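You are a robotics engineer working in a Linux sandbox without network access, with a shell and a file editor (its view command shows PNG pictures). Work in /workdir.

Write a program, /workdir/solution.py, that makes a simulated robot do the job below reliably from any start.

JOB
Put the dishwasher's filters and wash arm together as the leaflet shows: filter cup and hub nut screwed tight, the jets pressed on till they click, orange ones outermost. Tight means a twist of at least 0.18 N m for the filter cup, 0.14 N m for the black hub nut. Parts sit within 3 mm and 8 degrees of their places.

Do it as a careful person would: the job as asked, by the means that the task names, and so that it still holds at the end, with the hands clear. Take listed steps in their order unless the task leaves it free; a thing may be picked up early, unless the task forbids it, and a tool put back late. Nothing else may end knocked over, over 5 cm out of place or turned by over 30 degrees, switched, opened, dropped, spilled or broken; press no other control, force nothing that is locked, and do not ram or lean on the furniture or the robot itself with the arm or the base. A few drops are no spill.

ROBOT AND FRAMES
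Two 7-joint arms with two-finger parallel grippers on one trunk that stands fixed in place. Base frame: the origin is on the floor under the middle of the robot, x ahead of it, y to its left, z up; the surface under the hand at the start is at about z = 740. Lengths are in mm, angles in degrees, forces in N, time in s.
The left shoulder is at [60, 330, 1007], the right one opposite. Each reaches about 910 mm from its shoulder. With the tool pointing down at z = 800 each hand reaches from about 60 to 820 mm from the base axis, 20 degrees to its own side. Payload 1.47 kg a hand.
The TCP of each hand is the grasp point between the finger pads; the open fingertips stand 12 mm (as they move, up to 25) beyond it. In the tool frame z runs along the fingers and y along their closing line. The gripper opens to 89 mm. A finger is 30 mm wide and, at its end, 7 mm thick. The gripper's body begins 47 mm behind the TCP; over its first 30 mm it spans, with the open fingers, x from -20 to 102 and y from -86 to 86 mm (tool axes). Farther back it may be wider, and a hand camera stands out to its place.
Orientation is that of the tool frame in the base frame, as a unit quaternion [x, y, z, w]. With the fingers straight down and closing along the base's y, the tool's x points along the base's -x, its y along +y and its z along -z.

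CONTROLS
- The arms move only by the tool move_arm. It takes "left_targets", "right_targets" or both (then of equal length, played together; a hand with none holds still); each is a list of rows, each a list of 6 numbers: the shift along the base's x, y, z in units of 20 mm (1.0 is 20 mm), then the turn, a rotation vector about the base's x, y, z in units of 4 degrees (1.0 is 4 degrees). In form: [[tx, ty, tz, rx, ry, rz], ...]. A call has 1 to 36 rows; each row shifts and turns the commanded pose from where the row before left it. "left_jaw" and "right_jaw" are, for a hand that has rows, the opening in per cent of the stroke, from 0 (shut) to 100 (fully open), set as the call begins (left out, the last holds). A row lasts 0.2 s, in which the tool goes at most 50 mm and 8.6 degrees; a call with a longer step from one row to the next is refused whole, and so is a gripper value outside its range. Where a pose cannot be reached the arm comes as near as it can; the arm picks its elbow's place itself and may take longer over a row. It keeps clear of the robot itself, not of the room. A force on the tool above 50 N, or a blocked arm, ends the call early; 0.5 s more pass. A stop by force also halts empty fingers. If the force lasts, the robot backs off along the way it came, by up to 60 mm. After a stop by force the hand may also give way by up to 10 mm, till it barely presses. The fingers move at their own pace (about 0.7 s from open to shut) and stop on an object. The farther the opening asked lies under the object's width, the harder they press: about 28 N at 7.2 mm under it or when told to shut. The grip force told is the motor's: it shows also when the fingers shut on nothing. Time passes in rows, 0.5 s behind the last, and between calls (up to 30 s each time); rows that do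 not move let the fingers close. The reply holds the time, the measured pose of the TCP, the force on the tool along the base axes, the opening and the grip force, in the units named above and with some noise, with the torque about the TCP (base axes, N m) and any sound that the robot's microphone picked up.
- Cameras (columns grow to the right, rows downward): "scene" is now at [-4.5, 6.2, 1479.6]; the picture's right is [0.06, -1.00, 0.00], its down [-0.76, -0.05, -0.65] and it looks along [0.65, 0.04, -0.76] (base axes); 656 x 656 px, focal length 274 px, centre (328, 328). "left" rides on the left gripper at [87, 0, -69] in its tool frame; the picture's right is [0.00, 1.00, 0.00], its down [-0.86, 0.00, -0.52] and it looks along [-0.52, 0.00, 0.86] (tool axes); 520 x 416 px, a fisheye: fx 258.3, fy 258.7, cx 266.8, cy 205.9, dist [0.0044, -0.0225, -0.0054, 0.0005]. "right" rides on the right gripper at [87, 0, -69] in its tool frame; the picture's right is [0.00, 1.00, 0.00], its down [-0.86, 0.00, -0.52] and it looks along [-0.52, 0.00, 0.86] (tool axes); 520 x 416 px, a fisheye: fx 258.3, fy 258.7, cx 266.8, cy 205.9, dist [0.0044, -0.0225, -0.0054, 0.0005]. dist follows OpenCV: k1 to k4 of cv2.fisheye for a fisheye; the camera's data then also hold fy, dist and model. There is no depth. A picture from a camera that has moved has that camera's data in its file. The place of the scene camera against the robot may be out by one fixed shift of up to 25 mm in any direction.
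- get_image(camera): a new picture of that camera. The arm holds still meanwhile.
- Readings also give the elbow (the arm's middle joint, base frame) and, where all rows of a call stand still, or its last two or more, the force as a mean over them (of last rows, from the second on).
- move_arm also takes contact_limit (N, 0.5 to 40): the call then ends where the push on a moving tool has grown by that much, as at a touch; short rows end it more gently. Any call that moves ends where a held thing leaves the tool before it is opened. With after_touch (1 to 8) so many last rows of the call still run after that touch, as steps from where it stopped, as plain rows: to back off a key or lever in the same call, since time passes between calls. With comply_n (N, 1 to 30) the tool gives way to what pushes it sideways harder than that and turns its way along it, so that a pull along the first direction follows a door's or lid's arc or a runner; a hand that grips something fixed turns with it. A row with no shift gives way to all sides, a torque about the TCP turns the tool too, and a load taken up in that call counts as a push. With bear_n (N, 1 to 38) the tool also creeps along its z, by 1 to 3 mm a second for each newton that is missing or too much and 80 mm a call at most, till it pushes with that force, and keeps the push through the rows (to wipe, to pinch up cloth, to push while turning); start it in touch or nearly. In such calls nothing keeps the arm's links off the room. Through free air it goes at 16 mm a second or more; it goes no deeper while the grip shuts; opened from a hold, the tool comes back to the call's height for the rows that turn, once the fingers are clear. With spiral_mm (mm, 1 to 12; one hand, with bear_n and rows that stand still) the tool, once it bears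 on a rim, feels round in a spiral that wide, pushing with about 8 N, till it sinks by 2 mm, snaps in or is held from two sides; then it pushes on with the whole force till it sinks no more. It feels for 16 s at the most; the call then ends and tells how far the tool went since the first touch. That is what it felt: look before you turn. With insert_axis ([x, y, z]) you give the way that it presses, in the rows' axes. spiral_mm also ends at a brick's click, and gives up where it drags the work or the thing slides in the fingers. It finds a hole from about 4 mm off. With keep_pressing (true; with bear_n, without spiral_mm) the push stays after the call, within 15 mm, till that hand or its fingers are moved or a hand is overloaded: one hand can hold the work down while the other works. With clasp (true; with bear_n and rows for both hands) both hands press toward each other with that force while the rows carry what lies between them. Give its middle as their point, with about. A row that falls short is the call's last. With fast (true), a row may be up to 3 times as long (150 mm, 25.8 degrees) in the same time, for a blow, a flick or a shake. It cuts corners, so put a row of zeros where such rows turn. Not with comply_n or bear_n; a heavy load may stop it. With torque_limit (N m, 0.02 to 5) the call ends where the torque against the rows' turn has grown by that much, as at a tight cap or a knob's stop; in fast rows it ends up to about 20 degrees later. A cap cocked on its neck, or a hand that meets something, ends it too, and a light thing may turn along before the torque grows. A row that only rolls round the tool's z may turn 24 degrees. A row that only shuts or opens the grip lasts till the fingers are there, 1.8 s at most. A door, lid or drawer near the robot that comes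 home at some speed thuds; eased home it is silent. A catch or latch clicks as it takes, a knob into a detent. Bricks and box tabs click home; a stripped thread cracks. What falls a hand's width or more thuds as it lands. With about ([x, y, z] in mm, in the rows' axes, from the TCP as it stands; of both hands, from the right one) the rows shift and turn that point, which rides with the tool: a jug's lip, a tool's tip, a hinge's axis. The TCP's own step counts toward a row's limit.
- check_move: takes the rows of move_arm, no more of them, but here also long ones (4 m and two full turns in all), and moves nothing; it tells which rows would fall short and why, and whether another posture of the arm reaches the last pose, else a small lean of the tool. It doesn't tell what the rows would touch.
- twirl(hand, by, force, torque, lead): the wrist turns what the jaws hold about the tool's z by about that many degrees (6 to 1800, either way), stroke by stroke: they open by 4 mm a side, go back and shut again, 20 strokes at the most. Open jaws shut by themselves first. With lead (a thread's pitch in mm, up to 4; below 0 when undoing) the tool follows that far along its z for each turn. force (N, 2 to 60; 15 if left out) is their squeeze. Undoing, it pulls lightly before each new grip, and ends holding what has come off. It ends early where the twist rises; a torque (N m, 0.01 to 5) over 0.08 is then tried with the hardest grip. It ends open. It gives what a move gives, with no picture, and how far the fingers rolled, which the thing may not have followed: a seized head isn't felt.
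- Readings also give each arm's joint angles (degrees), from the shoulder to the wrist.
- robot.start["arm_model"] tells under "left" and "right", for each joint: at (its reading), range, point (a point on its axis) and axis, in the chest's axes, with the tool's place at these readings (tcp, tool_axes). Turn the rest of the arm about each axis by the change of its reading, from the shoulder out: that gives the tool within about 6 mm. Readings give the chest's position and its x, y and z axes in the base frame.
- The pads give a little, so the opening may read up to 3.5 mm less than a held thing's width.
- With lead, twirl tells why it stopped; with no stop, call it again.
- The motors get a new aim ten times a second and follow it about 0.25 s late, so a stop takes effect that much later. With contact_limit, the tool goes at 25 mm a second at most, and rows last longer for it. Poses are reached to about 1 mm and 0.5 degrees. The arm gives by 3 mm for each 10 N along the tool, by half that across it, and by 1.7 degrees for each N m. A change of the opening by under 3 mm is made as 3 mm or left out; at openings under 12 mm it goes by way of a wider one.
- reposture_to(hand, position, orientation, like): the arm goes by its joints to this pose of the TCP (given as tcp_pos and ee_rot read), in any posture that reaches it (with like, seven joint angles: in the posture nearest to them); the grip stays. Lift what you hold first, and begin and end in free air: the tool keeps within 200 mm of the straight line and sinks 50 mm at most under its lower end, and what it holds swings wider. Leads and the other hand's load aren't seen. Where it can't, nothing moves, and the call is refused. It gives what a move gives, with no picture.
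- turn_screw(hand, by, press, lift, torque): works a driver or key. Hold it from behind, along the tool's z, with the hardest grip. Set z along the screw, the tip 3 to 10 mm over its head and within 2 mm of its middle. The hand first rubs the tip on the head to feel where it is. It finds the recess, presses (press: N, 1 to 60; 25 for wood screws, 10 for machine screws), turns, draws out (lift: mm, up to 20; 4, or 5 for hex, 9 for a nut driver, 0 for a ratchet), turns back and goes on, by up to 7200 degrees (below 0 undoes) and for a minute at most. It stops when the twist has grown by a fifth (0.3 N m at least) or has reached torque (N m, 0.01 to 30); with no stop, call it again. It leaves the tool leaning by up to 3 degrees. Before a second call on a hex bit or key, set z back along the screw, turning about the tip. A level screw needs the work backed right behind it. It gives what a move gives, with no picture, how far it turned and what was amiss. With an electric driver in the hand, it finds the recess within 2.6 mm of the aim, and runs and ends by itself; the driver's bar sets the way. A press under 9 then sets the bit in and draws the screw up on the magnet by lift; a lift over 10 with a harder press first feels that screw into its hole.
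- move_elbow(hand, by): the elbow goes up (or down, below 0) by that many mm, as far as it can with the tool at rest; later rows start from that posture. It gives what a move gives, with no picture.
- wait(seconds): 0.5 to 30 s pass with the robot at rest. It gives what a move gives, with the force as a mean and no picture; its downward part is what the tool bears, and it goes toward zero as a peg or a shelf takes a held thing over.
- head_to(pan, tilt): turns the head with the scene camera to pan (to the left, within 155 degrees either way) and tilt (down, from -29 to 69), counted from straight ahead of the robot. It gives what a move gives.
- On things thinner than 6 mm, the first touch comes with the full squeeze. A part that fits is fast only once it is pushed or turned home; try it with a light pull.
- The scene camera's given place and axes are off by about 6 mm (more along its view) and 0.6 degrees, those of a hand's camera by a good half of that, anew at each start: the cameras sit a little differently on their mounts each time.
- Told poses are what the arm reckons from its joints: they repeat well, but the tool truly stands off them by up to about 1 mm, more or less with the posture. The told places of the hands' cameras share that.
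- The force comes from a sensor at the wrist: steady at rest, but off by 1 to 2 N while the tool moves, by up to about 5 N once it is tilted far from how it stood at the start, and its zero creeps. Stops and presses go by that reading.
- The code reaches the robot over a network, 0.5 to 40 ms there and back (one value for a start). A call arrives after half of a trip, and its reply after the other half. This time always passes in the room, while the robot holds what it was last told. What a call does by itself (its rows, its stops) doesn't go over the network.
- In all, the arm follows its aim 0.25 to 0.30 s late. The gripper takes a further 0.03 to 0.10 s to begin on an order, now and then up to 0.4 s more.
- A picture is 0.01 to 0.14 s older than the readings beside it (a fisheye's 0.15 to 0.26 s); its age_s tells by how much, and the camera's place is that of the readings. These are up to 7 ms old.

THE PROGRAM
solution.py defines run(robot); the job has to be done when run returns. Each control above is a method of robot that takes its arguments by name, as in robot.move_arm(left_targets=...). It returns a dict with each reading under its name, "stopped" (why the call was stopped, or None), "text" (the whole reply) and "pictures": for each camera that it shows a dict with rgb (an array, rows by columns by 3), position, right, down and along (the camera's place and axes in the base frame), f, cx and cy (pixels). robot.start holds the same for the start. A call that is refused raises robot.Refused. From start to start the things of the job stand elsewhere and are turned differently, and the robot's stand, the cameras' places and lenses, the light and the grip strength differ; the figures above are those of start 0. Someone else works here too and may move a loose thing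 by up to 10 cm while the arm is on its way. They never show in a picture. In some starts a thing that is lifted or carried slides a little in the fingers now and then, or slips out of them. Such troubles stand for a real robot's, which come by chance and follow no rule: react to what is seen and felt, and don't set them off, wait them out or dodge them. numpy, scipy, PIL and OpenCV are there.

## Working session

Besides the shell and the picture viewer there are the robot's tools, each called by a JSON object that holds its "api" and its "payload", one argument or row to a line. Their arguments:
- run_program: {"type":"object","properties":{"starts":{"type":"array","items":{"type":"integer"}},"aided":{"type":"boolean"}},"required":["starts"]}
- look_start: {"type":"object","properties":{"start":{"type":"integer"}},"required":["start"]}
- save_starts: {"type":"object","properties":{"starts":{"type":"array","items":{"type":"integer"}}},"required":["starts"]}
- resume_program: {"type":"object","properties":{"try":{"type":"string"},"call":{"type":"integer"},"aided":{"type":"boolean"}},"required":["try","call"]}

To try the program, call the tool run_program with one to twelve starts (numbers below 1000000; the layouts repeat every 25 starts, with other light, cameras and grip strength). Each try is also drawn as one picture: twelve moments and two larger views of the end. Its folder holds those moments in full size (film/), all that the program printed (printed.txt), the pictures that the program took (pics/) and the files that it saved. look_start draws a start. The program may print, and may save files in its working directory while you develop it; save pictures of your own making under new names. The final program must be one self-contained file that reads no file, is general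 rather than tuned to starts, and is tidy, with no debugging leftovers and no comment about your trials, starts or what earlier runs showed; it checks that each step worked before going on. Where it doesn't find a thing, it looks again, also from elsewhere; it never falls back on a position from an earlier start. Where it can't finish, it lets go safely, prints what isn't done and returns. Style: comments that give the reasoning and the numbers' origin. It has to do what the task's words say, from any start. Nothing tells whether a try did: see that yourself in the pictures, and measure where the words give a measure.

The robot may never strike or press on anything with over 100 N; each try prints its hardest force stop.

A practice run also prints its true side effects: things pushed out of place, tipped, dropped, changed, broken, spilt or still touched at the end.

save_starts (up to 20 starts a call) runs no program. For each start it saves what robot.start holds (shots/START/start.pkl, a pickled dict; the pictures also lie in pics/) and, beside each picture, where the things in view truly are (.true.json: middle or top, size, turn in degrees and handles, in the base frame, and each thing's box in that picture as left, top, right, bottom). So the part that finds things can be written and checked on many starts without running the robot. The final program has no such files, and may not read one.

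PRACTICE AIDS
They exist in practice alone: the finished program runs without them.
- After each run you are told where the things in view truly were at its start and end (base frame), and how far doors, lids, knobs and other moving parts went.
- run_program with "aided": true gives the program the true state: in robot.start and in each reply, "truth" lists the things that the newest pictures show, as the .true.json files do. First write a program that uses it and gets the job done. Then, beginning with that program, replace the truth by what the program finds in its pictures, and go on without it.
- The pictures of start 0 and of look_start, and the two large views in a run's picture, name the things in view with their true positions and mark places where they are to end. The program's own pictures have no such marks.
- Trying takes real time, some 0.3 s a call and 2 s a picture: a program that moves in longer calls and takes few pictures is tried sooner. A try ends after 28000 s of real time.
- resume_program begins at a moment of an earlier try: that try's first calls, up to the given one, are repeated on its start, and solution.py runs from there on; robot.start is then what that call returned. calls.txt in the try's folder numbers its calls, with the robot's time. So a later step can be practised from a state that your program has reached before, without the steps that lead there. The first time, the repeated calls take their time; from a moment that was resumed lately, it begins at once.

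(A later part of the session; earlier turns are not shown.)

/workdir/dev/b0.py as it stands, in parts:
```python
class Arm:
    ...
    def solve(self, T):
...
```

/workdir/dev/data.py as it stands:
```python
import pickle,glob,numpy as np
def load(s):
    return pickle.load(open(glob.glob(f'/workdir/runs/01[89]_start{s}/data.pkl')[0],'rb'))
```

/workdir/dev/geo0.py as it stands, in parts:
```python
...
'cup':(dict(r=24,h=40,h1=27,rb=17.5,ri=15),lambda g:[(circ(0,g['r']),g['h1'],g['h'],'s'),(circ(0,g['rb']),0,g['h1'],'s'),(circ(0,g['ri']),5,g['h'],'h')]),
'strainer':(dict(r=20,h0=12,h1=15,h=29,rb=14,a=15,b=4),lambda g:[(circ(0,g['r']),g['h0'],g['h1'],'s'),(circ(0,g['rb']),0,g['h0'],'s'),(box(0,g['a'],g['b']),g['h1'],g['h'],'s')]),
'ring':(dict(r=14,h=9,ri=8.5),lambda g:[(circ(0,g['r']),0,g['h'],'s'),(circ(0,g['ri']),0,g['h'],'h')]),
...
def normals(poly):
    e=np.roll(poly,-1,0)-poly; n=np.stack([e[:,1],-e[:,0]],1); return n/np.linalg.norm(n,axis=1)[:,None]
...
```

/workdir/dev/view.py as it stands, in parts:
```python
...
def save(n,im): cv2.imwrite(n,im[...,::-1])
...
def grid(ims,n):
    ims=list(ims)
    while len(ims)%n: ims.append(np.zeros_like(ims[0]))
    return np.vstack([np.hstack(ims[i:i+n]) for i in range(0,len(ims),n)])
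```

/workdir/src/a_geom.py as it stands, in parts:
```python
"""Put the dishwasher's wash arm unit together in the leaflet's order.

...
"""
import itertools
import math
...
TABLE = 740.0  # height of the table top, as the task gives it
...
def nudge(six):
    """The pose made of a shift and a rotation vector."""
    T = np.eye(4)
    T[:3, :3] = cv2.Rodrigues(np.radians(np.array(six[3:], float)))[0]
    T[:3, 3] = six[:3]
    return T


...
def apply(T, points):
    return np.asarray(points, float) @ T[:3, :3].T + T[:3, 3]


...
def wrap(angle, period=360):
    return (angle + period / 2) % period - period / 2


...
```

```bash
cd /workdir; for r in 010 011 012; do echo == $r; sed -n '/^def run/,$p' runs/${r}_start8/solution.py; cut -c1-200 runs/${r}_start8/printed.txt | head -50; done
```

```text
== 010
def run(robot):
    b=B(robot); h='left'
    print(robot.start.get('truth'))
    b.mv(h,[[0,0,2.5,0,0,0]],'up',jaw=66); b.mv(h,[Z],'shut',jaw=0)
    for i in range(40):
        o=b.mv(h,[[0,0,0,0,0,-1 if i<8 else -.5]],f'step{i}')
    print(b.r.get_image(camera='left').get('truth'))
[{'name': 'dishwasher sump', 'centre': [469.0, -7.0, 796.0], 'size': [179.0, 120.0, 112.0], 'yaw': 143.0, 'tilt': 0, 'foot_top_z': [740.0, 852.0]}, {'name': 'steel filter screen', 'centre': [478.0, -1
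up t 69.4 [508.3 -35.7 806. ] [-171.7   -0.     0.2] F [0.3, 0.1, -0.1] T [-0.01, 0.05, 0.0] w 58.8 0.1  
shut t 71.0 [508.3 -36.  806. ] [-171.7   -0.     0.2] F [0.2, 0.1, -0.1] T [0.02, 0.06, -0.02] w 46.8 27.8  
step0 t 71.8 [508.3 -36.  806. ] [-172.7   -0.     0.2] F [0.7, 0.3, -0.4] T [-0.03, 0.12, 0.03] w 46.8 27.8  
step1 t 72.5 [508.3 -36.  806. ] [-173.7   -0.     0.2] F [0.3, 0.0, -0.2] T [0.02, 0.05, 0.03] w 46.8 27.6  
step2 t 73.3 [508.3 -36.  806. ] [-174.7   -0.     0.2] F [0.3, 0.1, -0.4] T [0.02, 0.06, 0.03] w 46.8 27.9  
step3 t 74.1 [508.3 -36.  805.9] [-175.8   -0.     0.2] F [0.6, 0.0, -0.3] T [0.02, 0.11, 0.03] w 46.8 27.8  
step4 t 74.9 [508.3 -36.  805.9] [-176.6   -0.     0.2] F [0.5, 0.3, -0.1] T [-0.01, 0.09, 0.03] w 46.8 27.7  
step5 t 75.7 [508.3 -36.  805.9] [-177.6   -0.     0.2] F [0.4, 0.2, -0.1] T [-0.02, 0.07, 0.01] w 46.8 27.1  
step6 t 76.5 [508.3 -36.  805.9] [-178.5   -0.     0.2] F [0.6, 0.4, -0.1] T [-0.04, 0.1, 0.03] w 46.8 27.1  
step7 t 77.2 [508.3 -36.  805.9] [-179.5   -0.     0.2] F [0.9, -0.3, -0.1] T [0.05, 0.13, 0.0] w 46.8 27.2  
step8 t 78.0 [508.3 -36.  805.9] [180.    0.    0.1] F [0.8, -0.2, -0.3] T [0.03, 0.13, 0.03] w 46.8 27.4  
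step9 t 78.8 [508.3 -36.  805.9] [179.5   0.    0.1] F [0.9, -0.1, -0.6] T [0.04, 0.14, 0.03] w 46.8 27.5  
step10 t 79.6 [508.3 -36.  805.9] [178.7   0.    0.1] F [0.8, -0.1, -0.4] T [0.05, 0.12, -0.01] w 46.8 28.0  
step11 t 80.4 [508.3 -36.  805.9] [178.3   0.    0.1] F [0.7, 0.0, -0.5] T [0.04, 0.13, 0.02] w 46.8 27.5  
step12 t 81.2 [508.3 -36.  805.9] [177.9   0.    0.1] F [0.5, 0.0, -0.4] T [0.01, 0.11, 0.03] w 46.8 27.3  
step13 t 81.9 [508.3 -36.  805.9] [177.4   0.    0.1] F [0.6, -0.1, -0.6] T [-0.01, 0.12, 0.04] w 46.8 27.5  
step14 t 82.7 [508.3 -36.  805.9] [176.9   0.    0.1] F [0.5, 0.0, -0.5] T [0.03, 0.07, 0.01] w 46.8 27.5  
step15 t 83.5 [508.3 -36.  805.9] [176.3   0.    0.1] F [0.2, -0.1, -0.3] T [0.06, 0.04, 0.0] w 46.8 27.6  
step16 t 84.3 [508.3 -36.  805.9] [175.9   0.    0.1] F [0.4, 0.1, -0.1] T [0.01, 0.07, 0.01] w 46.8 27.2  
step17 t 85.1 [508.3 -36.  805.9] [175.4   0.    0.1] F [0.7, -0.1, -0.1] T [-0.01, 0.14, 0.0] w 46.8 27.3  
step18 t 85.8 [508.3 -36.  805.9] [174.8   0.    0.1] F [0.5, 0.0, -0.2] T [-0.03, 0.11, 0.03] w 46.8 27.4  
step19 t 86.6 [508.3 -36.  805.9] [174.4   0.    0.1] F [0.7, -0.2, -0.3] T [-0.03, 0.15, 0.04] w 46.8 27.8  
step20 t 87.4 [508.3 -36.  805.9] [174.    0.    0.1] F [0.5, -0.2, -0.2] T [0.02, 0.11, 0.04] w 46.8 27.4  
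step21 t 88.2 [508.3 -36.  805.9] [173.5   0.    0.1] F [0.8, -0.2, 0.0] T [-0.02, 0.15, 0.04] w 46.8 27.4  
step22 t 89.0 [508.3 -36.  805.9] [172.8   0.    0.1] F [0.9, -0.3, 0.1] T [0.0, 0.14, 0.05] w 46.8 27.8  
step23 t 89.8 [508.3 -36.  805.9] [172.4   0.    0.1] F [0.9, -0.1, 0.0] T [0.01, 0.15, 0.03] w 46.8 27.7  
step24 t 90.5 [508.3 -36.  805.9] [171.9   0.    0.1] F [0.8, 0.1, 0.0] T [0.0, 0.11, 0.01] w 46.8 27.1  
step25 t 91.3 [508.4 -36.  805.8] [171.4   0.    0.1] F [0.8, 0.1, 0.2] T [-0.03, 0.11, 0.03] w 46.8 27.5  
step26 t 92.1 [508.4 -36.  805.8] [170.8   0.    0.1] F [0.9, 0.1, 0.0] T [0.0, 0.14, 0.04] w 46.8 27.7  
step27 t 92.9 [508.4 -36.  805.8] [170.4   0.    0.1] F [0.6, 0.2, -0.2] T [-0.01, 0.1, 0.03] w 46.8 27.9  
step28 t 93.7 [508.4 -36.  805.8] [169.9   0.    0.1] F [0.5, 0.1, 0.0] T [0.01, 0.08, 0.03] w 46.8 27.6  
step29 t 94.4 [508.4 -36.  805.8] [169.4   0.    0.1] F [0.7, 0.0, 0.0] T [0.01, 0.11, 0.03] w 46.8 27.4  
step30 t 95.2 [508.4 -36.  805.8] [169.    0.    0.1] F [0.7, -0.2, -0.1] T [0.04, 0.09, 0.03] w 46.8 28.2  
step31 t 96.0 [508.4 -36.1 805.8] [168.3   0.    0.1] F [0.6, -0.3, -0.3] T [0.06, 0.1, 0.03] w 46.8 27.7  
step32 t 96.8 [508.4 -36.1 805.8] [167.9  -0.1   0.1] F [0.5, -0.2, -0.2] T [0.06, 0.1, 0.03] w 46.8 27.9  
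step33 t 97.6 [508.4 -36.1 805.8] [167.4  -0.1   0.1] F [0.6, -0.2, -0.3] T [0.03, 0.11, 0.03] w 46.8 28.0  
step34 t 98.3 [508.4 -36.1 805.8] [166.9  -0.1   0.1] F [0.7, -0.3, -0.4] T [0.06, 0.11, 0.02] w 46.8 27.6  
step35 t 99.1 [508.4 -36.1 805.8] [166.3  -0.1   0.1] F [0.4, -0.3, -0.3] T [0.06, 0.08, 0.01] w 46.8 27.5  
step36 t 99.9 [508.4 -36.1 805.8] [165.9   0.    0.1] F [0.4, -0.2, -0.3] T [0.03, 0.09, 0.03] w 46.8 27.9  
step37 t 100.7 [508.4 -36.1 805.8] [165.4  -0.1   0.1] F [0.6, -0.1, 0.0] T [0.02, 0.11, 0.03] w 46.8 27.8  
step38 t 101.5 [508.4 -36.1 805.8] [164.9  -0.1   0.1] F [0.1, -0.5, -0.3] T [0.05, 0.05, 0.04] w 46.8 27.5  
step39 t 102.3 [508.4 -36.1 805.8] [164.5  -0.1   0.1] F [-0.1, -0.4, -0.4] T [0.06, 0.03, 0.02] w 46.8 27.5  
[{'name': 'dishwasher sump', 'centre': [469.0, -7.0, 796.0], 'size': [179.0, 120.0, 112.0], 'yaw': 143.0, 'tilt': 0, 'foot_top_z': [740.0, 852.0]}, {'name': 'steel filter screen', 'centre': [479.0, -1
== 011
def run(robot):
    b=B(robot); h='left'
    b.mv(h,[[0,0,4.5,0,0,0]],'up',jaw=66)
    for k in range(8):
        b.mv(h,[Z],'shut',jaw=0)
        for i in range(18):
            o=b.mv(h,[[0,0,0,0,0,-5]],f'step{k}.{i}')
            if o[h+'_ft_torque'][2]>.07: break
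        else:
            b.mv(h,[Z],'open',jaw=66)
            b.mv(h,[[0,0,0,0,0,22.5]]*4,'back')
            print([t for t in b.r.get_image(camera='left').get('truth') if 'cup' in t['name']])
            continue
        break
    for i in range(40):
        o=b.mv(h,[[0,0,0,0,0,-1]],f'fine{i}')
up t 69.4 [508.1 -35.5 807.9] [-171.7   -0.     0.2] F [0.2, 0.1, -0.2] T [-0.01, 0.04, 0.0] w 58.8 0.1  
shut t 71.0 [508.4 -36.  808.2] [-171.7   -0.     0.1] F [0.5, 0.1, -0.3] T [-0.05, 0.04, 0.02] w 46.8 27.4  
step0.0 t 71.8 [508.4 -36.  808.2] [-176.8   -0.     0.1] F [1.0, 0.2, 0.1] T [-0.01, 0.12, 0.0] w 46.8 27.3  
step0.1 t 72.5 [508.4 -36.  808.1] [178.3   0.    0.1] F [0.5, -0.1, 0.2] T [0.0, 0.08, 0.01] w 46.8 27.9  
step0.2 t 73.3 [508.4 -36.  808. ] [173.3   0.    0.1] F [0.4, -0.1, -0.3] T [0.02, 0.08, 0.02] w 46.8 27.9  
step0.3 t 74.1 [508.4 -36.  808. ] [168.3   0.    0.1] F [0.8, 0.3, -0.8] T [0.0, 0.12, 0.03] w 46.8 27.4  
step0.4 t 74.9 [508.9 -36.2 807.7] [163.4   0.    0.1] F [0.3, 0.0, 0.1] T [-0.03, 0.09, 0.0] w 46.8 27.5  
step0.5 t 75.7 [508.8 -36.2 807.7] [158.3   0.    0.1] F [0.8, 0.3, 0.1] T [-0.02, 0.1, 0.03] w 46.8 27.2  
step0.6 t 76.5 [508.8 -36.2 807.6] [153.2   0.    0.1] F [0.2, 0.1, 0.0] T [-0.07, 0.08, 0.02] w 46.8 27.9  
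step0.7 t 77.2 [508.8 -36.2 807.6] [148.2   0.    0.1] F [0.7, 0.3, -0.4] T [-0.01, 0.08, 0.03] w 46.8 27.7  
step0.8 t 78.0 [508.8 -36.2 807.5] [143.2   0.    0.1] F [0.4, -0.3, 0.1] T [0.0, 0.08, 0.0] w 46.8 27.6  
step0.9 t 78.8 [508.8 -36.2 807.5] [138.3   0.    0.1] F [0.9, 0.2, -0.6] T [-0.02, 0.14, 0.03] w 46.8 27.4  
step0.10 t 79.6 [508.8 -36.3 807.4] [133.4   0.    0.1] F [0.6, 0.0, -0.5] T [-0.03, 0.13, 0.04] w 46.8 27.6  
step0.11 t 80.4 [508.8 -36.3 807.3] [128.2   0.1   0.1] F [1.1, -0.1, -0.4] T [0.04, 0.12, 0.03] w 46.8 27.2  
step0.12 t 81.2 [508.8 -36.3 807.3] [123.2  -0.1   0.1] F [0.4, -0.1, -0.5] T [-0.04, 0.1, 0.03] w 46.8 28.2  
step0.13 t 81.9 [508.8 -36.3 807.2] [118.4  -0.1   0.1] F [0.9, 0.0, -0.3] T [0.02, 0.12, 0.04] w 46.8 28.0  
step0.14 t 82.7 [508.8 -36.4 807.2] [113.3  -0.1   0.1] F [0.8, -0.1, -0.2] T [0.02, 0.14, 0.02] w 46.3 27.7  
step0.15 t 83.5 [508.5 -36.4 807.1] [108.6  -0.1   0.1] F [0.3, 0.1, -0.4] T [-0.01, 0.08, 0.01] w 46.3 27.8  
step0.16 t 84.3 [508.5 -36.4 807.1] [103.3  -0.2   0.1] F [0.6, 0.2, -0.1] T [0.02, 0.09, 0.02] w 46.3 27.8  
step0.17 t 85.1 [508.5 -36.5 807. ] [98.4 -0.2  0.1] F [-0.2, 0.5, 0.3] T [-0.04, -0.01, 0.08] w 46.3 27.6  
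fine0 t 85.8 [508.  -36.6 807. ] [97.4 -0.2  0.2] F [2.4, -2.9, -0.2] T [0.04, 0.0, 0.02] w 46.3 27.6  
fine1 t 86.6 [507.7 -36.4 807. ] [96.5 -0.3  0.3] F [-0.9, -0.5, -0.4] T [0.15, 0.78, 0.04] w 46.3 27.9  
fine2 t 87.4 [507.5 -36.5 807. ] [95.7 -0.3  0.1] F [-1.1, -0.6, -0.2] T [0.06, 0.9, 0.12] w 46.3 27.3  
fine3 t 88.2 [507.2 -36.2 807. ] [94.6 -0.2  0.3] F [-3.6, 1.3, -0.5] T [-0.13, -0.42, 0.17] w 46.3 27.7  
fine4 t 89.0 [506.7 -36.3 807. ] [93.5 -0.2  0.2] F [-3.1, 0.2, -0.4] T [-0.15, -0.52, 0.13] w 46.3 28.1  
fine5 t 89.8 [506.9 -36.4 807. ] [92.8 -0.3  0.2] F [-4.4, 1.1, -0.5] T [0.07, 0.43, 0.06] w 46.3 27.6  
fine6 t 90.5 [506.8 -36.2 806.9] [91.8 -0.4  0.2] F [-3.3, 1.3, -0.6] T [0.07, 0.5, 0.18] w 46.3 27.7  
fine7 t 91.3 [506.9 -36.2 806.9] [90.8 -0.3  0.3] F [-5.9, 1.7, -0.2] T [-0.23, -0.54, 0.21] w 46.3 27.7  
fine8 t 92.1 [506.8 -35.9 806.8] [89.7 -0.1  0.2] F [-4.1, 0.7, -0.2] T [-0.17, -0.36, 0.25] w 46.3 28.0  
fine9 t 92.9 [507.4 -35.9 806.7] [88.7 -0.2  0.3] F [-2.9, -1.6, -0.3] T [0.16, 0.21, 0.36] w 46.3 27.7  
fine10 t 93.7 [507.4 -35.8 806.7] [87.7 -0.2  0.2] F [-2.1, -1.3, -0.2] T [0.17, 0.84, 0.32] w 46.3 27.7  
fine11 t 94.6 [507.6 -35.9 806.5] [86.7 -0.4  0.3] F [-1.1, -0.7, -0.3] T [0.23, 0.61, 0.24] w 46.3 27.6  
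fine12 t 95.6 [507.6 -35.7 806.4] [85.6 -0.1  0.2] F [-1.9, 0.4, -0.3] T [-0.12, -0.04, 0.13] w 46.3 27.5  
fine13 t 96.4 [507.7 -35.9 806.3] [84.8 -0.3  0.2] F [-2.6, 2.1, -0.6] T [0.06, 0.53, 0.13] w 46.3 28.0  
fine14 t 97.2 [507.6 -36.  806.2] [83.5 -0.3  0.2] F [-0.2, -2.1, -1.6] T [-0.11, -0.16, 0.09] w 46.3 28.4  
fine15 t 97.9 [507.3 -36.1 806.1] [82.9 -0.4  0.3] F [-2.4, 0.1, -0.6] T [-0.01, 0.33, 0.3] w 46.3 27.6  
fine16 t 98.7 [507.1 -35.8 806.1] [81.5  0.   0.2] F [-3.9, 0.1, -0.3] T [-0.23, -0.52, 0.09] w 46.8 27.8  
fine17 t 99.5 [507.1 -35.6 806. ] [80.6  0.1  0.2] F [-2.6, -0.4, -0.3] T [-0.18, -0.44, 0.12] w 46.8 27.9  
fine18 t 100.3 [507.4 -35.5 806. ] [79.4  0.   0.2] F [-1.8, -1.3, -0.7] T [0.01, -0.15, 0.18] w 46.8 27.9  
fine19 t 101.1 [507.9 -35.9 805.9] [78.7  0.1  0.2] F [-4.1, 1.8, 0.0] T [-0.22, -0.3, 0.14] w 46.8 28.1  
fine20 t 101.8 [507.6 -35.9 805.8] [77.7  0.3  0.1] F [-0.9, -2.4, -2.7] T [-0.1, -0.12, 0.16] w 46.8 27.3  
fine21 t 102.7 [508.  -35.8 805.8] [76.5  0.   0.2] F [-2.2, -1.2, -0.3] T [0.32, 0.62, 0.21] w 46.3 27.6  
fine22 t 103.5 [507.5 -35.6 805.7] [75.6  0.1  0.1] F [-3.6, 1.2, -0.2] T [-0.22, -0.4, 0.16] w 46.8 27.9  
fine23 t 104.3 [508.  -35.8 805.7] [74.5  0.2 -0. ] F [-1.1, -1.7, -1.7] T [-0.04, 0.18, 0.1] w 46.8 27.8  
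fine24 t 105.1 [507.5 -35.9 805.7] [73.7  0.2 -0. ] F [-4.1, 2.0, -0.5] T [-0.23, -0.3, 0.18] w 46.8 27.9  
fine25 t 105.8 [508.  -36.  805.6] [72.6  0.2 -0. ] F [-2.3, 0.7, -0.8] T [0.0, 0.02, 0.27] w 46.8 27.8  
fine26 t 106.6 [507.7 -35.9 805.6] [71.4 -0.1 -0.1] F [-0.1, -1.1, -3.4] T [-0.24, -0.11, 0.01] w 46.3 27.5  
fine27 t 107.4 [507.2 -36.1 805.5] [70.7 -0.1 -0.1] F [-1.7, 0.1, -1.8] T [-0.36, -0.35, 0.11] w 46.3 27.7  
fine28 t 108.2 [508.1 -35.6 805.7] [69.5  0.1 -0.1] F [-1.0, -1.8, -3.2] T [-0.2, -0.08, 0.15] w 46.8 27.5  
fine29 t 109.0 [507.9 -35.5 805.7] [68.7  0.1 -0.1] F [-2.2, -0.9, -0.9] T [-0.02, -0.11, 0.23] w 46.8 27.9  
== 012
def run(robot):
    b=B(robot); h='left'
    def tr(): print([(t['name'],t['centre'],t['yaw']) for t in b.r.get_image(camera='left').get('truth') if t['name'].split()[-1] in('cup','sump','screen')])
    b.mv(h,[[0,0,5,0,0,0]],'up',jaw=66)
    b.mv(h,[Z],'shut',jaw=0)
    b.mv(h,[[0,0,0,0,0,-7.5]]*8,'turn')
    b.mv(h,[Z],'open',jaw=66)
    b.mv(h,[[0,0,0,0,0,20]]*3,'back')
    b.mv(h,[Z],'shut',jaw=0); tr()
    for i in range(4): b.mv(h,[[0,0,0,0,0,-5]],'s',bear_n=15,keep_pressing=True)
    for i in range(45):
        o=b.mv(h,[[0,0,0,0,0,-1]],f'fine{i}',bear_n=15,keep_pressing=True)
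        if i%10==9: tr()
    b.mv(h,[Z],'open',jaw=66); b.mv(h,[[0,0,30,0,0,0]]*3,'up'); tr()
up t 69.4 [508.2 -35.6 808. ] [-171.7   -0.     0.1] F [0.2, 0.4, -0.6] T [-0.06, 0.05, 0.0] w 58.8 0.1  
shut t 71.0 [508.4 -36.  808.4] [-171.7   -0.     0.2] F [0.1, 0.3, -0.3] T [-0.04, 0.04, 0.0] w 46.8 27.8  
turn t 73.2 [508.5 -36.4 807.7] [128.3  -0.    0.3] F [0.6, 0.5, -0.3] T [-0.03, 0.08, 0.01] w 46.8 27.7  
open t 74.3 [508.4 -36.4 808.1] [128.3  -0.    0.3] F [0.9, 0.2, -0.3] T [-0.03, 0.14, 0.0] w 58.8 0.1  
back t 75.5 [508.6 -36.5 808.5] [-171.7   -0.2    0.1] F [0.7, 0.1, -0.1] T [-0.02, 0.11, 0.01] w 58.8 0.1  
shut t 77.1 [508.5 -36.2 808.7] [-171.6   -0.2   -0. ] F [0.6, 0.2, -0.4] T [-0.05, 0.1, 0.02] w 46.8 27.5  
[('dishwasher sump', [469.0, -7.0, 796.0], 143.0), ('steel filter screen', [478.0, -14.0, 790.0], 143.0), ('filter cup', [508.0, -36.0, 774.0], -95.0)]
s t 77.9 [508.6 -36.2 808.6] [-176.4   -0.2   -0. ] F [-3.9, 3.6, 10.1] T [0.14, 0.25, 0.02] w 46.8 27.9  
s t 78.7 [508.6 -36.2 808.6] [178.3  -0.2   0. ] F [-5.4, 5.0, 13.4] T [0.14, 0.31, 0.05] w 46.8 28.0  
s t 79.5 [508.6 -36.2 808.5] [173.6  -0.2   0. ] F [-6.5, 6.3, 15.1] T [0.1, 0.25, 0.04] w 46.8 28.7  
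s t 80.2 [508.6 -36.2 808.4] [168.4  -0.2   0. ] F [-6.4, 5.6, 15.3] T [0.18, 0.32, 0.04] w 46.8 28.1  
fine0 t 81.0 [508.6 -36.2 808.4] [167.5  -0.2   0. ] F [-6.7, 5.5, 15.2] T [0.16, 0.29, 0.04] w 46.3 27.8  
fine1 t 81.8 [508.6 -36.2 808.4] [166.4  -0.2   0. ] F [-7.0, 5.6, 15.7] T [0.14, 0.25, 0.04] w 46.3 27.5  
fine2 t 82.6 [508.6 -36.2 808.4] [165.6  -0.2   0. ] F [-6.2, 5.0, 13.6] T [0.13, 0.2, 0.04] w 46.3 27.6  
fine3 t 83.4 [508.6 -36.2 808.4] [164.4  -0.2   0. ] F [-7.0, 5.8, 15.6] T [0.15, 0.2, 0.04] w 46.3 28.3  
fine4 t 84.1 [508.6 -36.2 808.4] [163.4  -0.2   0. ] F [-6.8, 6.4, 15.5] T [0.09, 0.22, 0.04] w 46.3 28.1  
fine5 t 84.9 [508.6 -36.2 808.4] [162.5  -0.3   0.1] F [-6.1, 6.5, 15.5] T [0.1, 0.31, 0.02] w 46.3 27.3  
fine6 t 85.7 [508.6 -36.2 808.4] [161.4  -0.3   0.1] F [-6.2, 6.4, 15.4] T [0.12, 0.31, 0.04] w 46.3 27.3  
fine7 t 86.5 [508.6 -36.2 808.3] [160.3  -0.4  -0.1] F [-5.3, 5.3, 13.6] T [0.16, 0.29, 0.04] w 46.3 27.6  
fine8 t 87.3 [508.6 -36.2 808.3] [159.4  -0.3   0.1] F [-6.6, 6.0, 15.6] T [0.13, 0.24, 0.04] w 46.3 27.9  
fine9 t 88.0 [508.6 -36.2 808.3] [158.4  -0.2   0. ] F [-6.4, 6.1, 16.0] T [0.05, 0.38, 0.09] w 46.3 27.5  
[('dishwasher sump', [469.0, -7.0, 796.0], 143.0), ('steel filter screen', [478.0, -14.0, 790.0], 143.0), ('filter cup', [508.0, -36.0, 774.0], -125.0)]
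fine10 t 88.9 [508.6 -36.2 808.3] [157.7  -0.2   0. ] F [-6.4, 5.1, 14.4] T [0.16, 0.29, 0.06] w 46.3 27.5  
fine11 t 89.6 [508.6 -36.2 808.3] [156.9  -0.2   0. ] F [-6.8, 5.6, 15.8] T [0.0, 0.41, 0.24] w 46.3 27.9  
fine12 t 90.4 [508.7 -36.2 808.2] [156.1  -0.1   0. ] F [-6.2, 5.4, 14.1] T [-0.11, 0.41, 0.21] w 46.3 27.8  
fine13 t 91.2 [508.7 -36.2 808.2] [155.4  -0.1   0. ] F [-7.3, 5.9, 16.2] T [0.17, 0.27, 0.58] w 46.3 27.5  
fine14 t 92.0 [508.7 -36.2 808.2] [154.6  -0.1   0.1] F [-6.6, 5.4, 13.8] T [0.15, 0.17, 0.64] w 46.8 28.2  
fine15 t 92.8 [509.  -36.3 808. ] [153.8  -0.1   0.2] F [-6.1, 5.5, 14.6] T [0.01, 0.31, 0.62] w 46.8 28.0  
fine16 t 93.5 [509.1 -36.4 807.5] [152.3  -0.    0.4] F [-4.5, 4.4, 13.9] T [0.16, 0.16, 0.55] w 46.8 28.3  
fine17 t 94.3 [509.3 -36.6 807.2] [151.4   0.1   0.2] F [-5.2, 5.1, 15.4] T [0.03, 0.25, 0.58] w 47.3 27.9  
fine18 t 95.1 [509.7 -36.7 806.7] [150.3   0.1   0.2] F [-3.6, 3.7, 12.5] T [-0.01, 0.3, 0.56] w 47.3 27.7  
fine19 t 95.9 [510.  -36.8 806.4] [149.1   0.3   0.3] F [-4.5, 3.2, 13.6] T [-0.01, 0.28, 0.53] w 47.5 27.4  
[('dishwasher sump', [469.0, -7.0, 796.0], 143.0), ('steel filter screen', [478.0, -14.0, 790.0], 143.0), ('filter cup', [508.0, -36.0, 774.0], -129.0)]
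fine20 t 96.7 [509.9 -37.  806.2] [148.2   0.3   0. ] F [-3.0, 2.8, 13.1] T [0.01, 0.27, 0.49] w 47.5 27.6  
fine21 t 97.5 [510.  -37.1 805.8] [147.1   0.4   0. ] F [-3.7, 3.4, 14.4] T [-0.01, 0.22, 0.5] w 47.5 28.1  
fine22 t 98.3 [510.3 -37.2 805.5] [146.1   0.1  -0. ] F [-2.7, 2.7, 14.3] T [0.02, 0.23, 0.46] w 47.5 28.1  
fine23 t 99.0 [510.3 -37.2 805.5] [145.4   0.4   0. ] F [-4.0, 3.0, 15.1] T [0.19, 0.19, 0.71] w 47.5 27.1  
fine24 t 99.8 [510.3 -37.3 805.4] [145.    0.4   0. ] F [-3.8, 2.8, 15.6] T [0.18, 0.22, 0.92] w 47.5 28.1  
fine25 t 100.6 [510.7 -37.7 805.4] [143.6   0.1  -0. ] F [-2.3, 2.4, 14.8] T [0.07, 0.23, 0.71] w 48.0 28.3  
fine26 t 101.4 [511.  -37.9 805.4] [142.9   0.2  -0.1] F [-2.0, 0.9, 13.9] T [0.11, 0.21, 0.87] w 48.0 27.4  
fine27 t 102.2 [511.1 -38.  805.4] [141.7   0.5  -0. ] F [-0.9, 1.0, 13.4] T [0.07, 0.2, 0.79] w 48.0 28.3  
fine28 t 103.0 [511.3 -38.3 805.4] [140.6   0.3  -0.1] F [-1.3, 1.7, 15.1] T [0.04, 0.23, 0.75] w 48.0 28.1  
fine29 t 103.7 [511.3 -38.4 805.4] [139.9   0.3   0. ] F [-0.8, 0.9, 13.3] T [0.04, 0.21, 0.87] w 48.0 28.0  
[('dishwasher sump', [469.0, -7.0, 796.0], 143.0), ('steel filter screen', [478.0, -14.0, 790.0], 143.0), ('filter cup', [508.0, -36.0, 774.0], -129.0)]
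fine30 t 104.6 [511.2 -38.4 805.4] [138.7   0.4  -0. ] F [-2.3, 1.5, 15.8] T [0.24, 0.12, 0.74] w 48.0 28.0  
fine31 t 105.3 [511.2 -38.4 805.4] [137.9   0.6  -0.1] F [-2.2, 1.9, 15.8] T [0.17, 0.29, 0.8] w 48.0 28.1  
fine32 t 106.1 [511.2 -38.6 805.2] [136.7   0.4  -0. ] F [-0.7, 0.9, 13.5] T [0.07, 0.25, 0.7] w 47.5 27.8  
fine33 t 106.9 [511.3 -38.8 805.2] [135.7   0.4  -0.2] F [-0.7, -0.1, 14.5] T [0.08, 0.21, 0.67] w 47.5 28.0  
fine34 t 107.7 [511.7 -39.2 805.4] [134.2   0.2  -0.1] F [-0.5, -0.2, 14.5] T [0.06, 0.21, 0.58] w 47.5 27.9  
fine35 t 108.5 [511.8 -39.4 805.5] [133.2   0.2  -0.1] F [-0.6, 0.2, 14.6] T [0.05, 0.19, 0.56] w 47.5 28.1  
```

```bash
cd /workdir; cat > src/b_parts.py <<'E'


# ---------------------------------------------------------------- the parts

def circle(radius, x=0.0):
    """Corners of a 32-gon whose sides touch the circle."""
    angles = np.linspace(0, 2 * np.pi, 32, endpoint=False)
    return np.c_[np.cos(angles), np.sin(angles)] * radius / np.cos(np.pi / 32) + [x, 0]


def mirrored(quarter, x=0.0):
    """An outline from its first quarter, with a corner every 5 mm or less."""
    half = np.vstack([quarter, np.array(quarter)[::-1] * [-1, 1]])
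    corners = np.vstack([half, -half]) + [x, 0]
    return np.vstack([np.linspace(a, b, math.ceil(norm(b - a) / 5), endpoint=False)
                      for a, b in zip(corners, np.roll(corners, -1, 0))])


def rounded(a, b):
    """The sump's outline: a superellipse of the fourth degree."""
    ways = circle(1)
    ways = np.vstack([np.linspace(p, q, 3, endpoint=False) for p, q in zip(ways, np.roll(ways, -1, 0))])
    return ways / norm(ways / [a, b], 4, axis=1)[:, None]


class Prism:
    """An upright convex block. Only `sharp` ones are drawn well enough to measure by."""

    def __init__(self, outline, bottom, top, sharp=True):
        self.outline, self.bottom, self.top, self.sharp = outline, bottom, top, sharp
        sides = np.roll(outline, -1, 0) - outline
        self.middles = outline + sides / 2
        self.along = np.c_[sides, np.zeros(len(sides))] / norm(sides, axis=1)[:, None]
        self.normals = np.vstack([np.cross(self.along, [0, 0, 1]), [0, 0, 1], [0, 0, -1]])
        self.offsets = np.r_[(self.normals[:-2, :2] * outline).sum(1), top, -bottom]
        self.corners = np.vstack([at_height(outline, bottom), at_height(outline, top)])

    def silhouette(self, eye):
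        """Points, and their tangents, where a face seen from `eye` meets a hidden one."""
        *sides, top, bottom = self.normals @ eye > self.offsets
        sides = np.array(sides)
        points = [at_height(self.middles[sides != top], self.top),
                  at_height(self.middles[sides != bottom], self.bottom)]
        tangents = [self.along[sides != top], self.along[sides != bottom]]
        flanks = self.outline[sides != np.roll(sides, 1)]
        for z in np.arange(self.bottom + 3, self.top - 2, 3):
            points.append(at_height(flanks, z))
            tangents.append(np.tile([0, 0, 1], (len(flanks), 1)))
        return np.vstack(points), np.vstack(tangents)

    def entry(self, eye, points):
        """Where each ray from `eye` enters the block: 1 is at its point, inf is never."""
        slope = (points - eye) @ self.normals.T + 1e-12
        share = (self.offsets - 0.05 - self.normals @ eye) / slope
        first = np.where(slope < 0, share, -np.inf).max(1)
        last = np.where(slope > 0, share, np.inf).min(1)
        return np.where((first < last) & (last > 0), first, np.inf)


def at_height(outline, z):
    return np.c_[outline, np.full(len(outline), float(z))]


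# Colours as (log R/G, log B/G, log brightness) less the table's own: that takes out
# a camera's colour cast and exposure. Measured in the hand cameras' pictures.
SHADES = [("table", 0, 0, 0), ("table", 0.02, -0.07, -0.4), ("black", 0.16, 0.1, -0.9),
          ("grey", 0.14, 0.11, -0.2), ("white", 0.15, 0.08, 0.5), ("blue", -0.32, 0.65, -0.5),
          ("green", -0.45, -0.25, -0.5), ("yellow", 0.33, -0.87, 0), ("orange", 0.84, -0.5, -0.27)]


class Kind:
    """What a part looks like. The first block is its main one; holes go through that."""

    def __init__(self, name, colours, blocks, holes=(), period=0):
        self.name, self.colours, self.blocks = name, colours.split(), blocks
        self.holes = [Prism(hole, blocks[0].bottom, blocks[0].top) for hole in holes]
        self.period = period  # the turn after which it looks the same; 0 if it is round
        self.corners = np.vstack([block.corners for block in blocks])
        self.radius = norm(self.corners[:, :2], axis=1).max()

    def edges(self, eye):
        """Points, and their tangents, on the edges that stand out when seen from `eye`."""
        found = [block.silhouette(eye) + (False,) for block in self.blocks if block.sharp]
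        found += [(at_height(hole.middles, hole.top), hole.along, True) for hole in self.holes]
        points, tangents = (np.vstack([f[i] for f in found]) for i in (0, 1))
        rim = np.concatenate([np.full(len(f[0]), f[2]) for f in found])
        # An outline against the part itself has no contrast; a hole's rim has.
        entry = np.min([block.entry(eye, points) for block in self.blocks], 0)
        shown = entry > np.where(rim, 0.99, 1e9)
        return points[shown], tangents[shown]


# Sizes were measured by fitting these blocks to close pictures from all sides.
# The origin is under the middle of each part; the sump's x points to its spout.
WELL, SPINDLE, TAB = -37.0, 15.0, 53.3
INNER_PEG, OUTER_PEG = 62.4, 115.5
SUMP = Kind("sump", "grey black",
            [Prism(rounded(78, 60), 0, 40), Prism(circle(12.3, SPINDLE), 40, 74),
             Prism(circle(7.5, SPINDLE), 74, 98), Prism(circle(6.8, SPINDLE), 98, 112),
             Prism(mirrored([(12, 11)], 88), 5, 30, False)],
            [circle(19.2, WELL)], 360)
SCREEN = Kind("screen", "grey white",
              [Prism(mirrored([(70, 44), (60, 54)]), 0, 2.2), Prism(mirrored([(6, 18)], TAB), 2, 20, False)],
              [circle(20, WELL), circle(13.5, SPINDLE)], 360)
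CUP = Kind("filter cup", "white grey", [Prism(circle(24), 28, 40), Prism(circle(18), 0, 28)], [circle(15.8)])
STRAINER = Kind("strainer", "blue", [Prism(circle(20), 14, 16.2), Prism(circle(14), 0, 14),
                                     Prism(mirrored([(14.5, 3.7)]), 16.2, 28.7)], period=180)
RING = Kind("bearing ring", "green", [Prism(circle(13.75), 0, 8.7)], [circle(8.25)])
WASH_ARM = Kind("wash arm", "white",
                [Prism(mirrored([(138.6, 7), (132, 12.6), (31.9, 18.6)]), 0, 14),
                 Prism(mirrored([(31.9, 18.6), (14.2, 22)]), 0, 14)]
                + [Prism(circle(3.8, x), 14, 23, False) for x in (INNER_PEG, -INNER_PEG, OUTER_PEG, -OUTER_PEG)],
                [circle(8.3)], 180)
NUT = Kind("hub nut", "black", [Prism(circle(15.9), 0, 18.5)])
YELLOW_JET = Kind("yellow jet", "yellow", [Prism(circle(8.9), 0, 15)])
ORANGE_JET = Kind("orange jet", "orange", [Prism(circle(10.9), 0, 15)])
# The leaflet leans back by 20 degrees from its front edge, which is its origin.
LEAFLET = Kind("leaflet", "white grey black",
               [Prism(mirrored([(50, 210)], 50), 0, 1)]
               + [Prism(mirrored([(5, 212)], x + 5), 0, min(265, 2.75 * (x + 10)), False) for x in range(0, 190, 10)],
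               period=360)


class Thing:
    def __init__(self, kind, T):
        self.kind, self.T = kind, T


def fingertip(width):
    """How far the tips stand beyond the TCP: the fingers swing on links 55 mm long."""
    return math.sqrt(55 ** 2 - (width / 2 - 9) ** 2) - 29.7


def finger_boxes(width):
    """The two fingers as (low corner, high corner) in the tool frame; they thicken upward."""
    tip, half = fingertip(width), width / 2
    boxes = [((-15, half, tip - 15), (15, half + 9, tip)),
             ((-15, half, tip - 45), (15, half + 18, tip - 15)),
             ((-20, min(half, 25), -47), (20, half + 30, tip - 45))]
    return boxes + [((a[0], -b[1], a[2]), (b[0], -a[1], b[2])) for a, b in boxes]
E
cat > src/c_vision.py <<'E'


# ---------------------------------------------------------------- seeing

class Camera:
    """What has been learned about one hand camera."""

    def __init__(self):
        self.mount = np.eye(4)  # its true place, seen from its told place
        self.table = np.zeros(3)  # the table's colour in its pictures


class View:
    """One picture from a hand, with the things that were in that hand."""

    def __init__(self, camera, picture, T, width, held=None):
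        self.camera, self.lens, self.T, self.held = camera, picture, T, held
        self.told = np.eye(4)
        self.told[:3, :3] = np.transpose([picture[axis] for axis in ("right", "down", "along")])
        self.told[:3, 3] = apply(T, [87, 0, -69])
        self.rgb = picture["rgb"].astype(np.float32)
        # Blank out the lens's dark rim, the gripper's body and the fingers.
        self.open = np.zeros(self.rgb.shape[:2], np.uint8)
        cv2.circle(self.open, (round(picture["cx"]), round(picture["cy"])), 245, 1, -1)
        self.open[:6] = self.open[360:] = 0
        for box in finger_boxes(width):
            corners = self.project(apply(T, list(itertools.product(*zip(*box)))))
            cv2.fillConvexPoly(self.open, cv2.convexHull(corners.round().astype(np.int32)), 0)
        self.open = cv2.erode(self.open, np.ones((5, 5)))

    @property
    def pose(self):
        return self.told @ self.camera.mount

    def project(self, points):
        x, y, z = apply(inv(self.pose), points).T
        off_axis = np.hypot(x, y) + 1e-9
        angle = np.arctan2(off_axis, z)
        scale = angle * np.polyval([*self.lens["dist"][::-1], 1], angle ** 2) / off_axis
        return np.c_[self.lens["cx"] + self.lens["f"] * scale * x, self.lens["cy"] + self.lens["fy"] * scale * y]

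    @staticmethod
    def pick(image, pixels):
        """The image's values at these pixels; beyond its border, those of the border."""
        u, v = np.clip(pixels.round(), 0, np.array(image.shape[1::-1]) - 1).astype(int).T
        return image[v, u]

    def shades(self):
        r, g, b = np.log(cv2.GaussianBlur(self.rgb, (0, 0), 0.9) + 4).transpose(2, 0, 1)
        return np.dstack([r - g, b - g, (r + g + b) / 3])

    @functools.cached_property
    def labels(self):
        """The nearest of SHADES for each pixel. Brightness counts little: shadows change it."""
        shades = self.shades() - self.camera.table
        return np.argmin([(shades - shade[1:]) ** 2 @ [1, 1, 0.02] for shade in SHADES], 0)

    def shows(self, colours, pixels):
        return np.array([shade[0] in colours for shade in SHADES])[self.pick(self.labels, pixels)]

    @functools.cached_property
    def contrast(self):
        """The picture with its colour tripled: a grey part and the table are equally bright."""
        grey = self.rgb.mean(2, keepdims=True)
        return grey + 3 * (self.rgb - grey)

    def unhidden(self, points, things):
        """Which points no finger, held part or one of `things` hides."""
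        shown = self.pick(self.open, self.project(points)) > 0
        for thing in things + ([self.held] if self.held else []):
            local = inv(thing.T)
            for block in thing.kind.blocks:
                shown &= block.entry(apply(local, self.pose[:3, 3]), apply(local, points)) > 0.99
        return shown

    def match_edges(self, thing, others, reach):
        """Seek the strongest edge within `reach` pixels across each edge of the model.

        Gives the model's points, the pixels found and the normals there, and how
        many points were tried.
        """
        eye = self.pose[:3, 3]
        points, tangents = thing.kind.edges(apply(inv(thing.T), eye))
        world = apply(thing.T, points)
        keep = self.unhidden(world, others) & (norm(world - eye, axis=1) < 520)
        if keep.sum() < 4:
            return np.zeros((0, 3)), np.zeros((0, 2)), np.zeros((0, 2)), 0
        points, pixels = points[keep], self.project(world[keep])
        along = self.project(apply(thing.T, points + 0.1 * tangents[keep])) - pixels
        along /= norm(along, axis=1)[:, None]
        across = along[:, ::-1] * [1, -1]
        steps = np.arange(-reach - 4, reach + 4.1, 0.5)  # 4 more pixels for the smoothing
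        lines = pixels[:, None] + steps[:, None] * across[:, None]
        profiles = np.mean([cv2.remap(self.contrast, (lines + k * along[:, None]).astype(np.float32), None,
                                      cv2.INTER_LINEAR) for k in (-1, 0, 1)], 0)
        slopes = norm(ndimage.gaussian_filter1d(profiles, 2.2, axis=1, order=1), axis=2)
        best = slopes[:, 8:-8].argmax(1) + 8
        before, peak, after = (slopes[np.arange(len(best)), best + k] for k in (-1, 0, 1))
        good = (peak > np.maximum(before, after)) & (peak > 2.5)  # 2.5 lies above the grain
        shift = steps[best] + 0.25 * (before - after) / np.minimum(before - 2 * peak + after, -1e-9)
        return points[good], (pixels + shift[:, None] * across)[good], across[good], len(points)


def fit(things, views, slack, reaches=(8, 5, 3, 2, 2), others=(), camera=None):
    """Move the things till their edges lie on those in the views.

    `slack` tells how far each may go: along x, y, z and about them, in base axes.
    A camera, if given, has its mount fitted too. Gives the share of edges met.
    """
    count = 6 * len(things)
    slacks = np.r_[np.tile(slack, len(things)), [5, 5, 5, 1, 1, 1] if camera else [0] * 6] + 1e-4
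    gone = np.zeros(count + 6)
    for reach in reaches:
        misses, slopes, tried = [np.zeros(0)], [np.zeros((0, count + 6))], 0
        for view, (i, thing) in itertools.product(views, enumerate(things)):
            points, pixels, across, sought = view.match_edges(thing, list(others), reach)
            tried += sought
            world, eye = apply(thing.T, points), view.pose
            misses.append(((view.project(world) - pixels) * across).sum(1))
            pull = np.transpose([((view.project(world + step) - pixels) * across).sum(1) - misses[-1]
                                 for step in 0.01 * np.eye(3)]) / 0.01
            slope = np.zeros((len(points), count + 6))
            slope[:, 6 * i:6 * i + 6] = np.c_[pull, np.radians(np.cross(world - thing.T[:3, 3], pull))]
            slope[:, count:] = -np.c_[pull @ eye[:3, :3], np.radians(np.cross(world - eye[:3, 3], pull)) @ eye[:3, :3]]
            slopes.append(slope)
        misses, slopes, step = np.concatenate(misses), np.vstack(slopes), np.zeros(count + 6)
        for scale in (reach / 2, reach / 4, reach / 6):  # edges far off are other things' edges
            weights = 1 / (1 + ((misses + slopes @ step) / max(scale, 0.4)) ** 2)
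            step = np.linalg.solve(slopes.T * weights @ slopes + np.diag(slacks ** -2.0),
                                   -slopes.T @ (weights * misses) - gone / slacks ** 2)
        gone += step
        for i, thing in enumerate(things):
            origin = pose(*thing.T[:3, 3])
            thing.T = origin @ nudge(step[6 * i:6 * i + 6]) @ inv(origin) @ thing.T
        if camera:
            camera.mount = camera.mount @ nudge(step[count:])
    return (abs(misses + slopes @ step) < 0.8).sum() / max(tried, 12)


CELL = 3.0
XS, YS = np.arange(90, 1150, CELL), np.arange(-800, 850, CELL)


def plan_view(views, z, *palettes):
    """For each palette, a map of the share of views that show it at height z."""
    sums = np.zeros((len(palettes) + 1, len(XS), len(YS)), np.float32)
    for view in views:
        x, y, height = view.pose[:3, 3] - [0, 0, z]
        slant = np.hypot(*np.ix_(XS - x, YS - y)) / height
        i, j = np.nonzero(slant < 1.7)  # flatter than 30 degrees shows too little
        pixels = view.project(np.c_[XS[i], YS[j], np.full(len(i), z)])
        weight = view.pick(view.open, pixels) / (1 + slant[i, j] ** 2) ** 2
        sums[:, i, j] += [weight] + [weight * view.shows(colours, pixels) for colours in palettes]
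    return sums[1:] / (sums[0] + 0.01)


def stamp(outline, size):
    """The outline filled in on a patch of map cells."""
    patch = np.zeros((2 * size + 1, 2 * size + 1), np.uint8)
    corners = (outline[:, 1::-1] / CELL + size) * 16
    return cv2.fillConvexPoly(patch, corners.round().astype(np.int32), 1, shift=4)


def candidates(kind, views, colours=None):
    """Poses on the table, best first, where the part's colour has table all round it."""
    block = kind.blocks[0]
    own, bare = plan_view(views, TABLE + block.top, colours or kind.colours, ["table"])
    size = int(kind.radius / CELL) + 6
    best, yaws = np.zeros_like(own), np.zeros_like(own)
    for yaw in range(0, kind.period or 1, 4 if kind.radius > 30 else 360):
        if kind is LEAFLET and abs(wrap(yaw)) > 20:
            continue
        face = stamp(apply(pose(yaw=yaw), block.corners[:len(block.outline)]), size)
        around = cv2.dilate(face, np.ones((3, 3)), iterations=4) - cv2.dilate(face, np.ones((3, 3)))
        holes = sum((stamp(apply(pose(yaw=yaw), hole.corners[:32]), size) for hole in kind.holes), 0 * face)
        face[holes > 0] = 0
        score = cv2.filter2D(own, -1, face / face.sum()) * cv2.filter2D(bare, -1, around / around.sum())
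        yaws[score > best] = yaw
        best = np.maximum(best, score)
    peaks = np.argwhere((best == ndimage.maximum_filter(best, 7)) & (best > 0.15))
    return [(best[i, j], pose(XS[i], YS[j], TABLE, yaws[i, j])) for i, j in sorted(peaks, key=lambda p: -best[tuple(p)])]
E
sed -i 's/^import itertools/import functools\nimport itertools/' src/a_geom.py
cat > dev/lib.py <<'E'
import sys; sys.path.insert(0,'/workdir/dev')
for f in ('a_geom','b_parts','c_vision'): exec(compile(open(f'/workdir/src/{f}.py').read(),f,'exec'))
import data,time,pickle
from view import save,grid
np.set_printoptions(suppress=True,linewidth=200,precision=2)
NAMES={'sump':SUMP,'screen':SCREEN,'cup':CUP,'strainer':STRAINER,'ring':RING,'arm':WASH_ARM,'nut':NUT,'leaflet':LEAFLET}
def truths(ts):
    out=[]
    for t in ts:
        n=t['name']; k=NAMES.get(n.split()[-1]) or (YELLOW_JET if 'yellow' in n else ORANGE_JET)
        T=pose(*t['centre'][:2],t['foot_top_z'][0],t['yaw'])
        if k is SUMP: T=T@pose(-11.7)
        if k is LEAFLET: T=T@pose(yaw=90)@pose(-96.5)
        out.append(Thing(k,T))
    return out
def survey(s):
    d=data.load(s); cams={'left':Camera(),'right':Camera()}
    vs=[]
    for v in d['views']:
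        w=View(cams[v['hand']],v['pic'],v['T'],v['width']); w.tag=v['tag']; w.hand=v['hand']; vs.append(w)
    P=at_height(np.mgrid[380:700:10,-350:420:10].reshape(2,-1).T,TABLE)
    for h,c in cams.items():
        c.table=np.median(np.vstack([v.pick(v.shades(),v.project(P[v.unhidden(P,[])])) for v in vs if v.hand==h and v.tag=='survey']),0)
    return d,cams,vs
E
cat > /tmp/t.py <<'E'
exec(open('/workdir/dev/lib.py').read())
COL=np.array([(90,140,90),(60,110,60),(0,0,0),(128,128,128),(255,255,255),(0,0,255),(0,255,0),(255,255,0),(255,120,0)],np.uint8)
ims=[]
for s in (3,10,6):
    d,cams,vs=survey(s)
    for v in (vs[6],vs[17],vs[26],vs[38]):
        a=v.lens['rgb'].copy(); 
        b=COL[v.labels]; b[v.open==0]=(a[v.open==0]*.5+[100,0,100]).astype('u1')
        ims+=[b]
save('/tmp/a.png',grid(ims,4))
print(np.array([v.T[:3,:3].T@(v.lens['position']-v.T[:3,3]) for v in vs[:8]]), vs[0].lens['right'],vs[0].lens['position'])
E
python /tmp/t.py
```

```text
[[ 85.06   1.54 -69.7 ]
 [ 86.03  -1.96 -69.76]
 [ 88.89   0.52 -69.57]
 [ 88.78   0.32 -69.57]
 [ 85.85  -2.09 -69.4 ]
 [ 85.4    1.95 -69.58]
 [ 86.29   2.05 -69.66]
 [ 85.    -1.32 -69.47]] [-0.71  0.71 -0.  ] [ 338.6  360.9 1099.5]
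```

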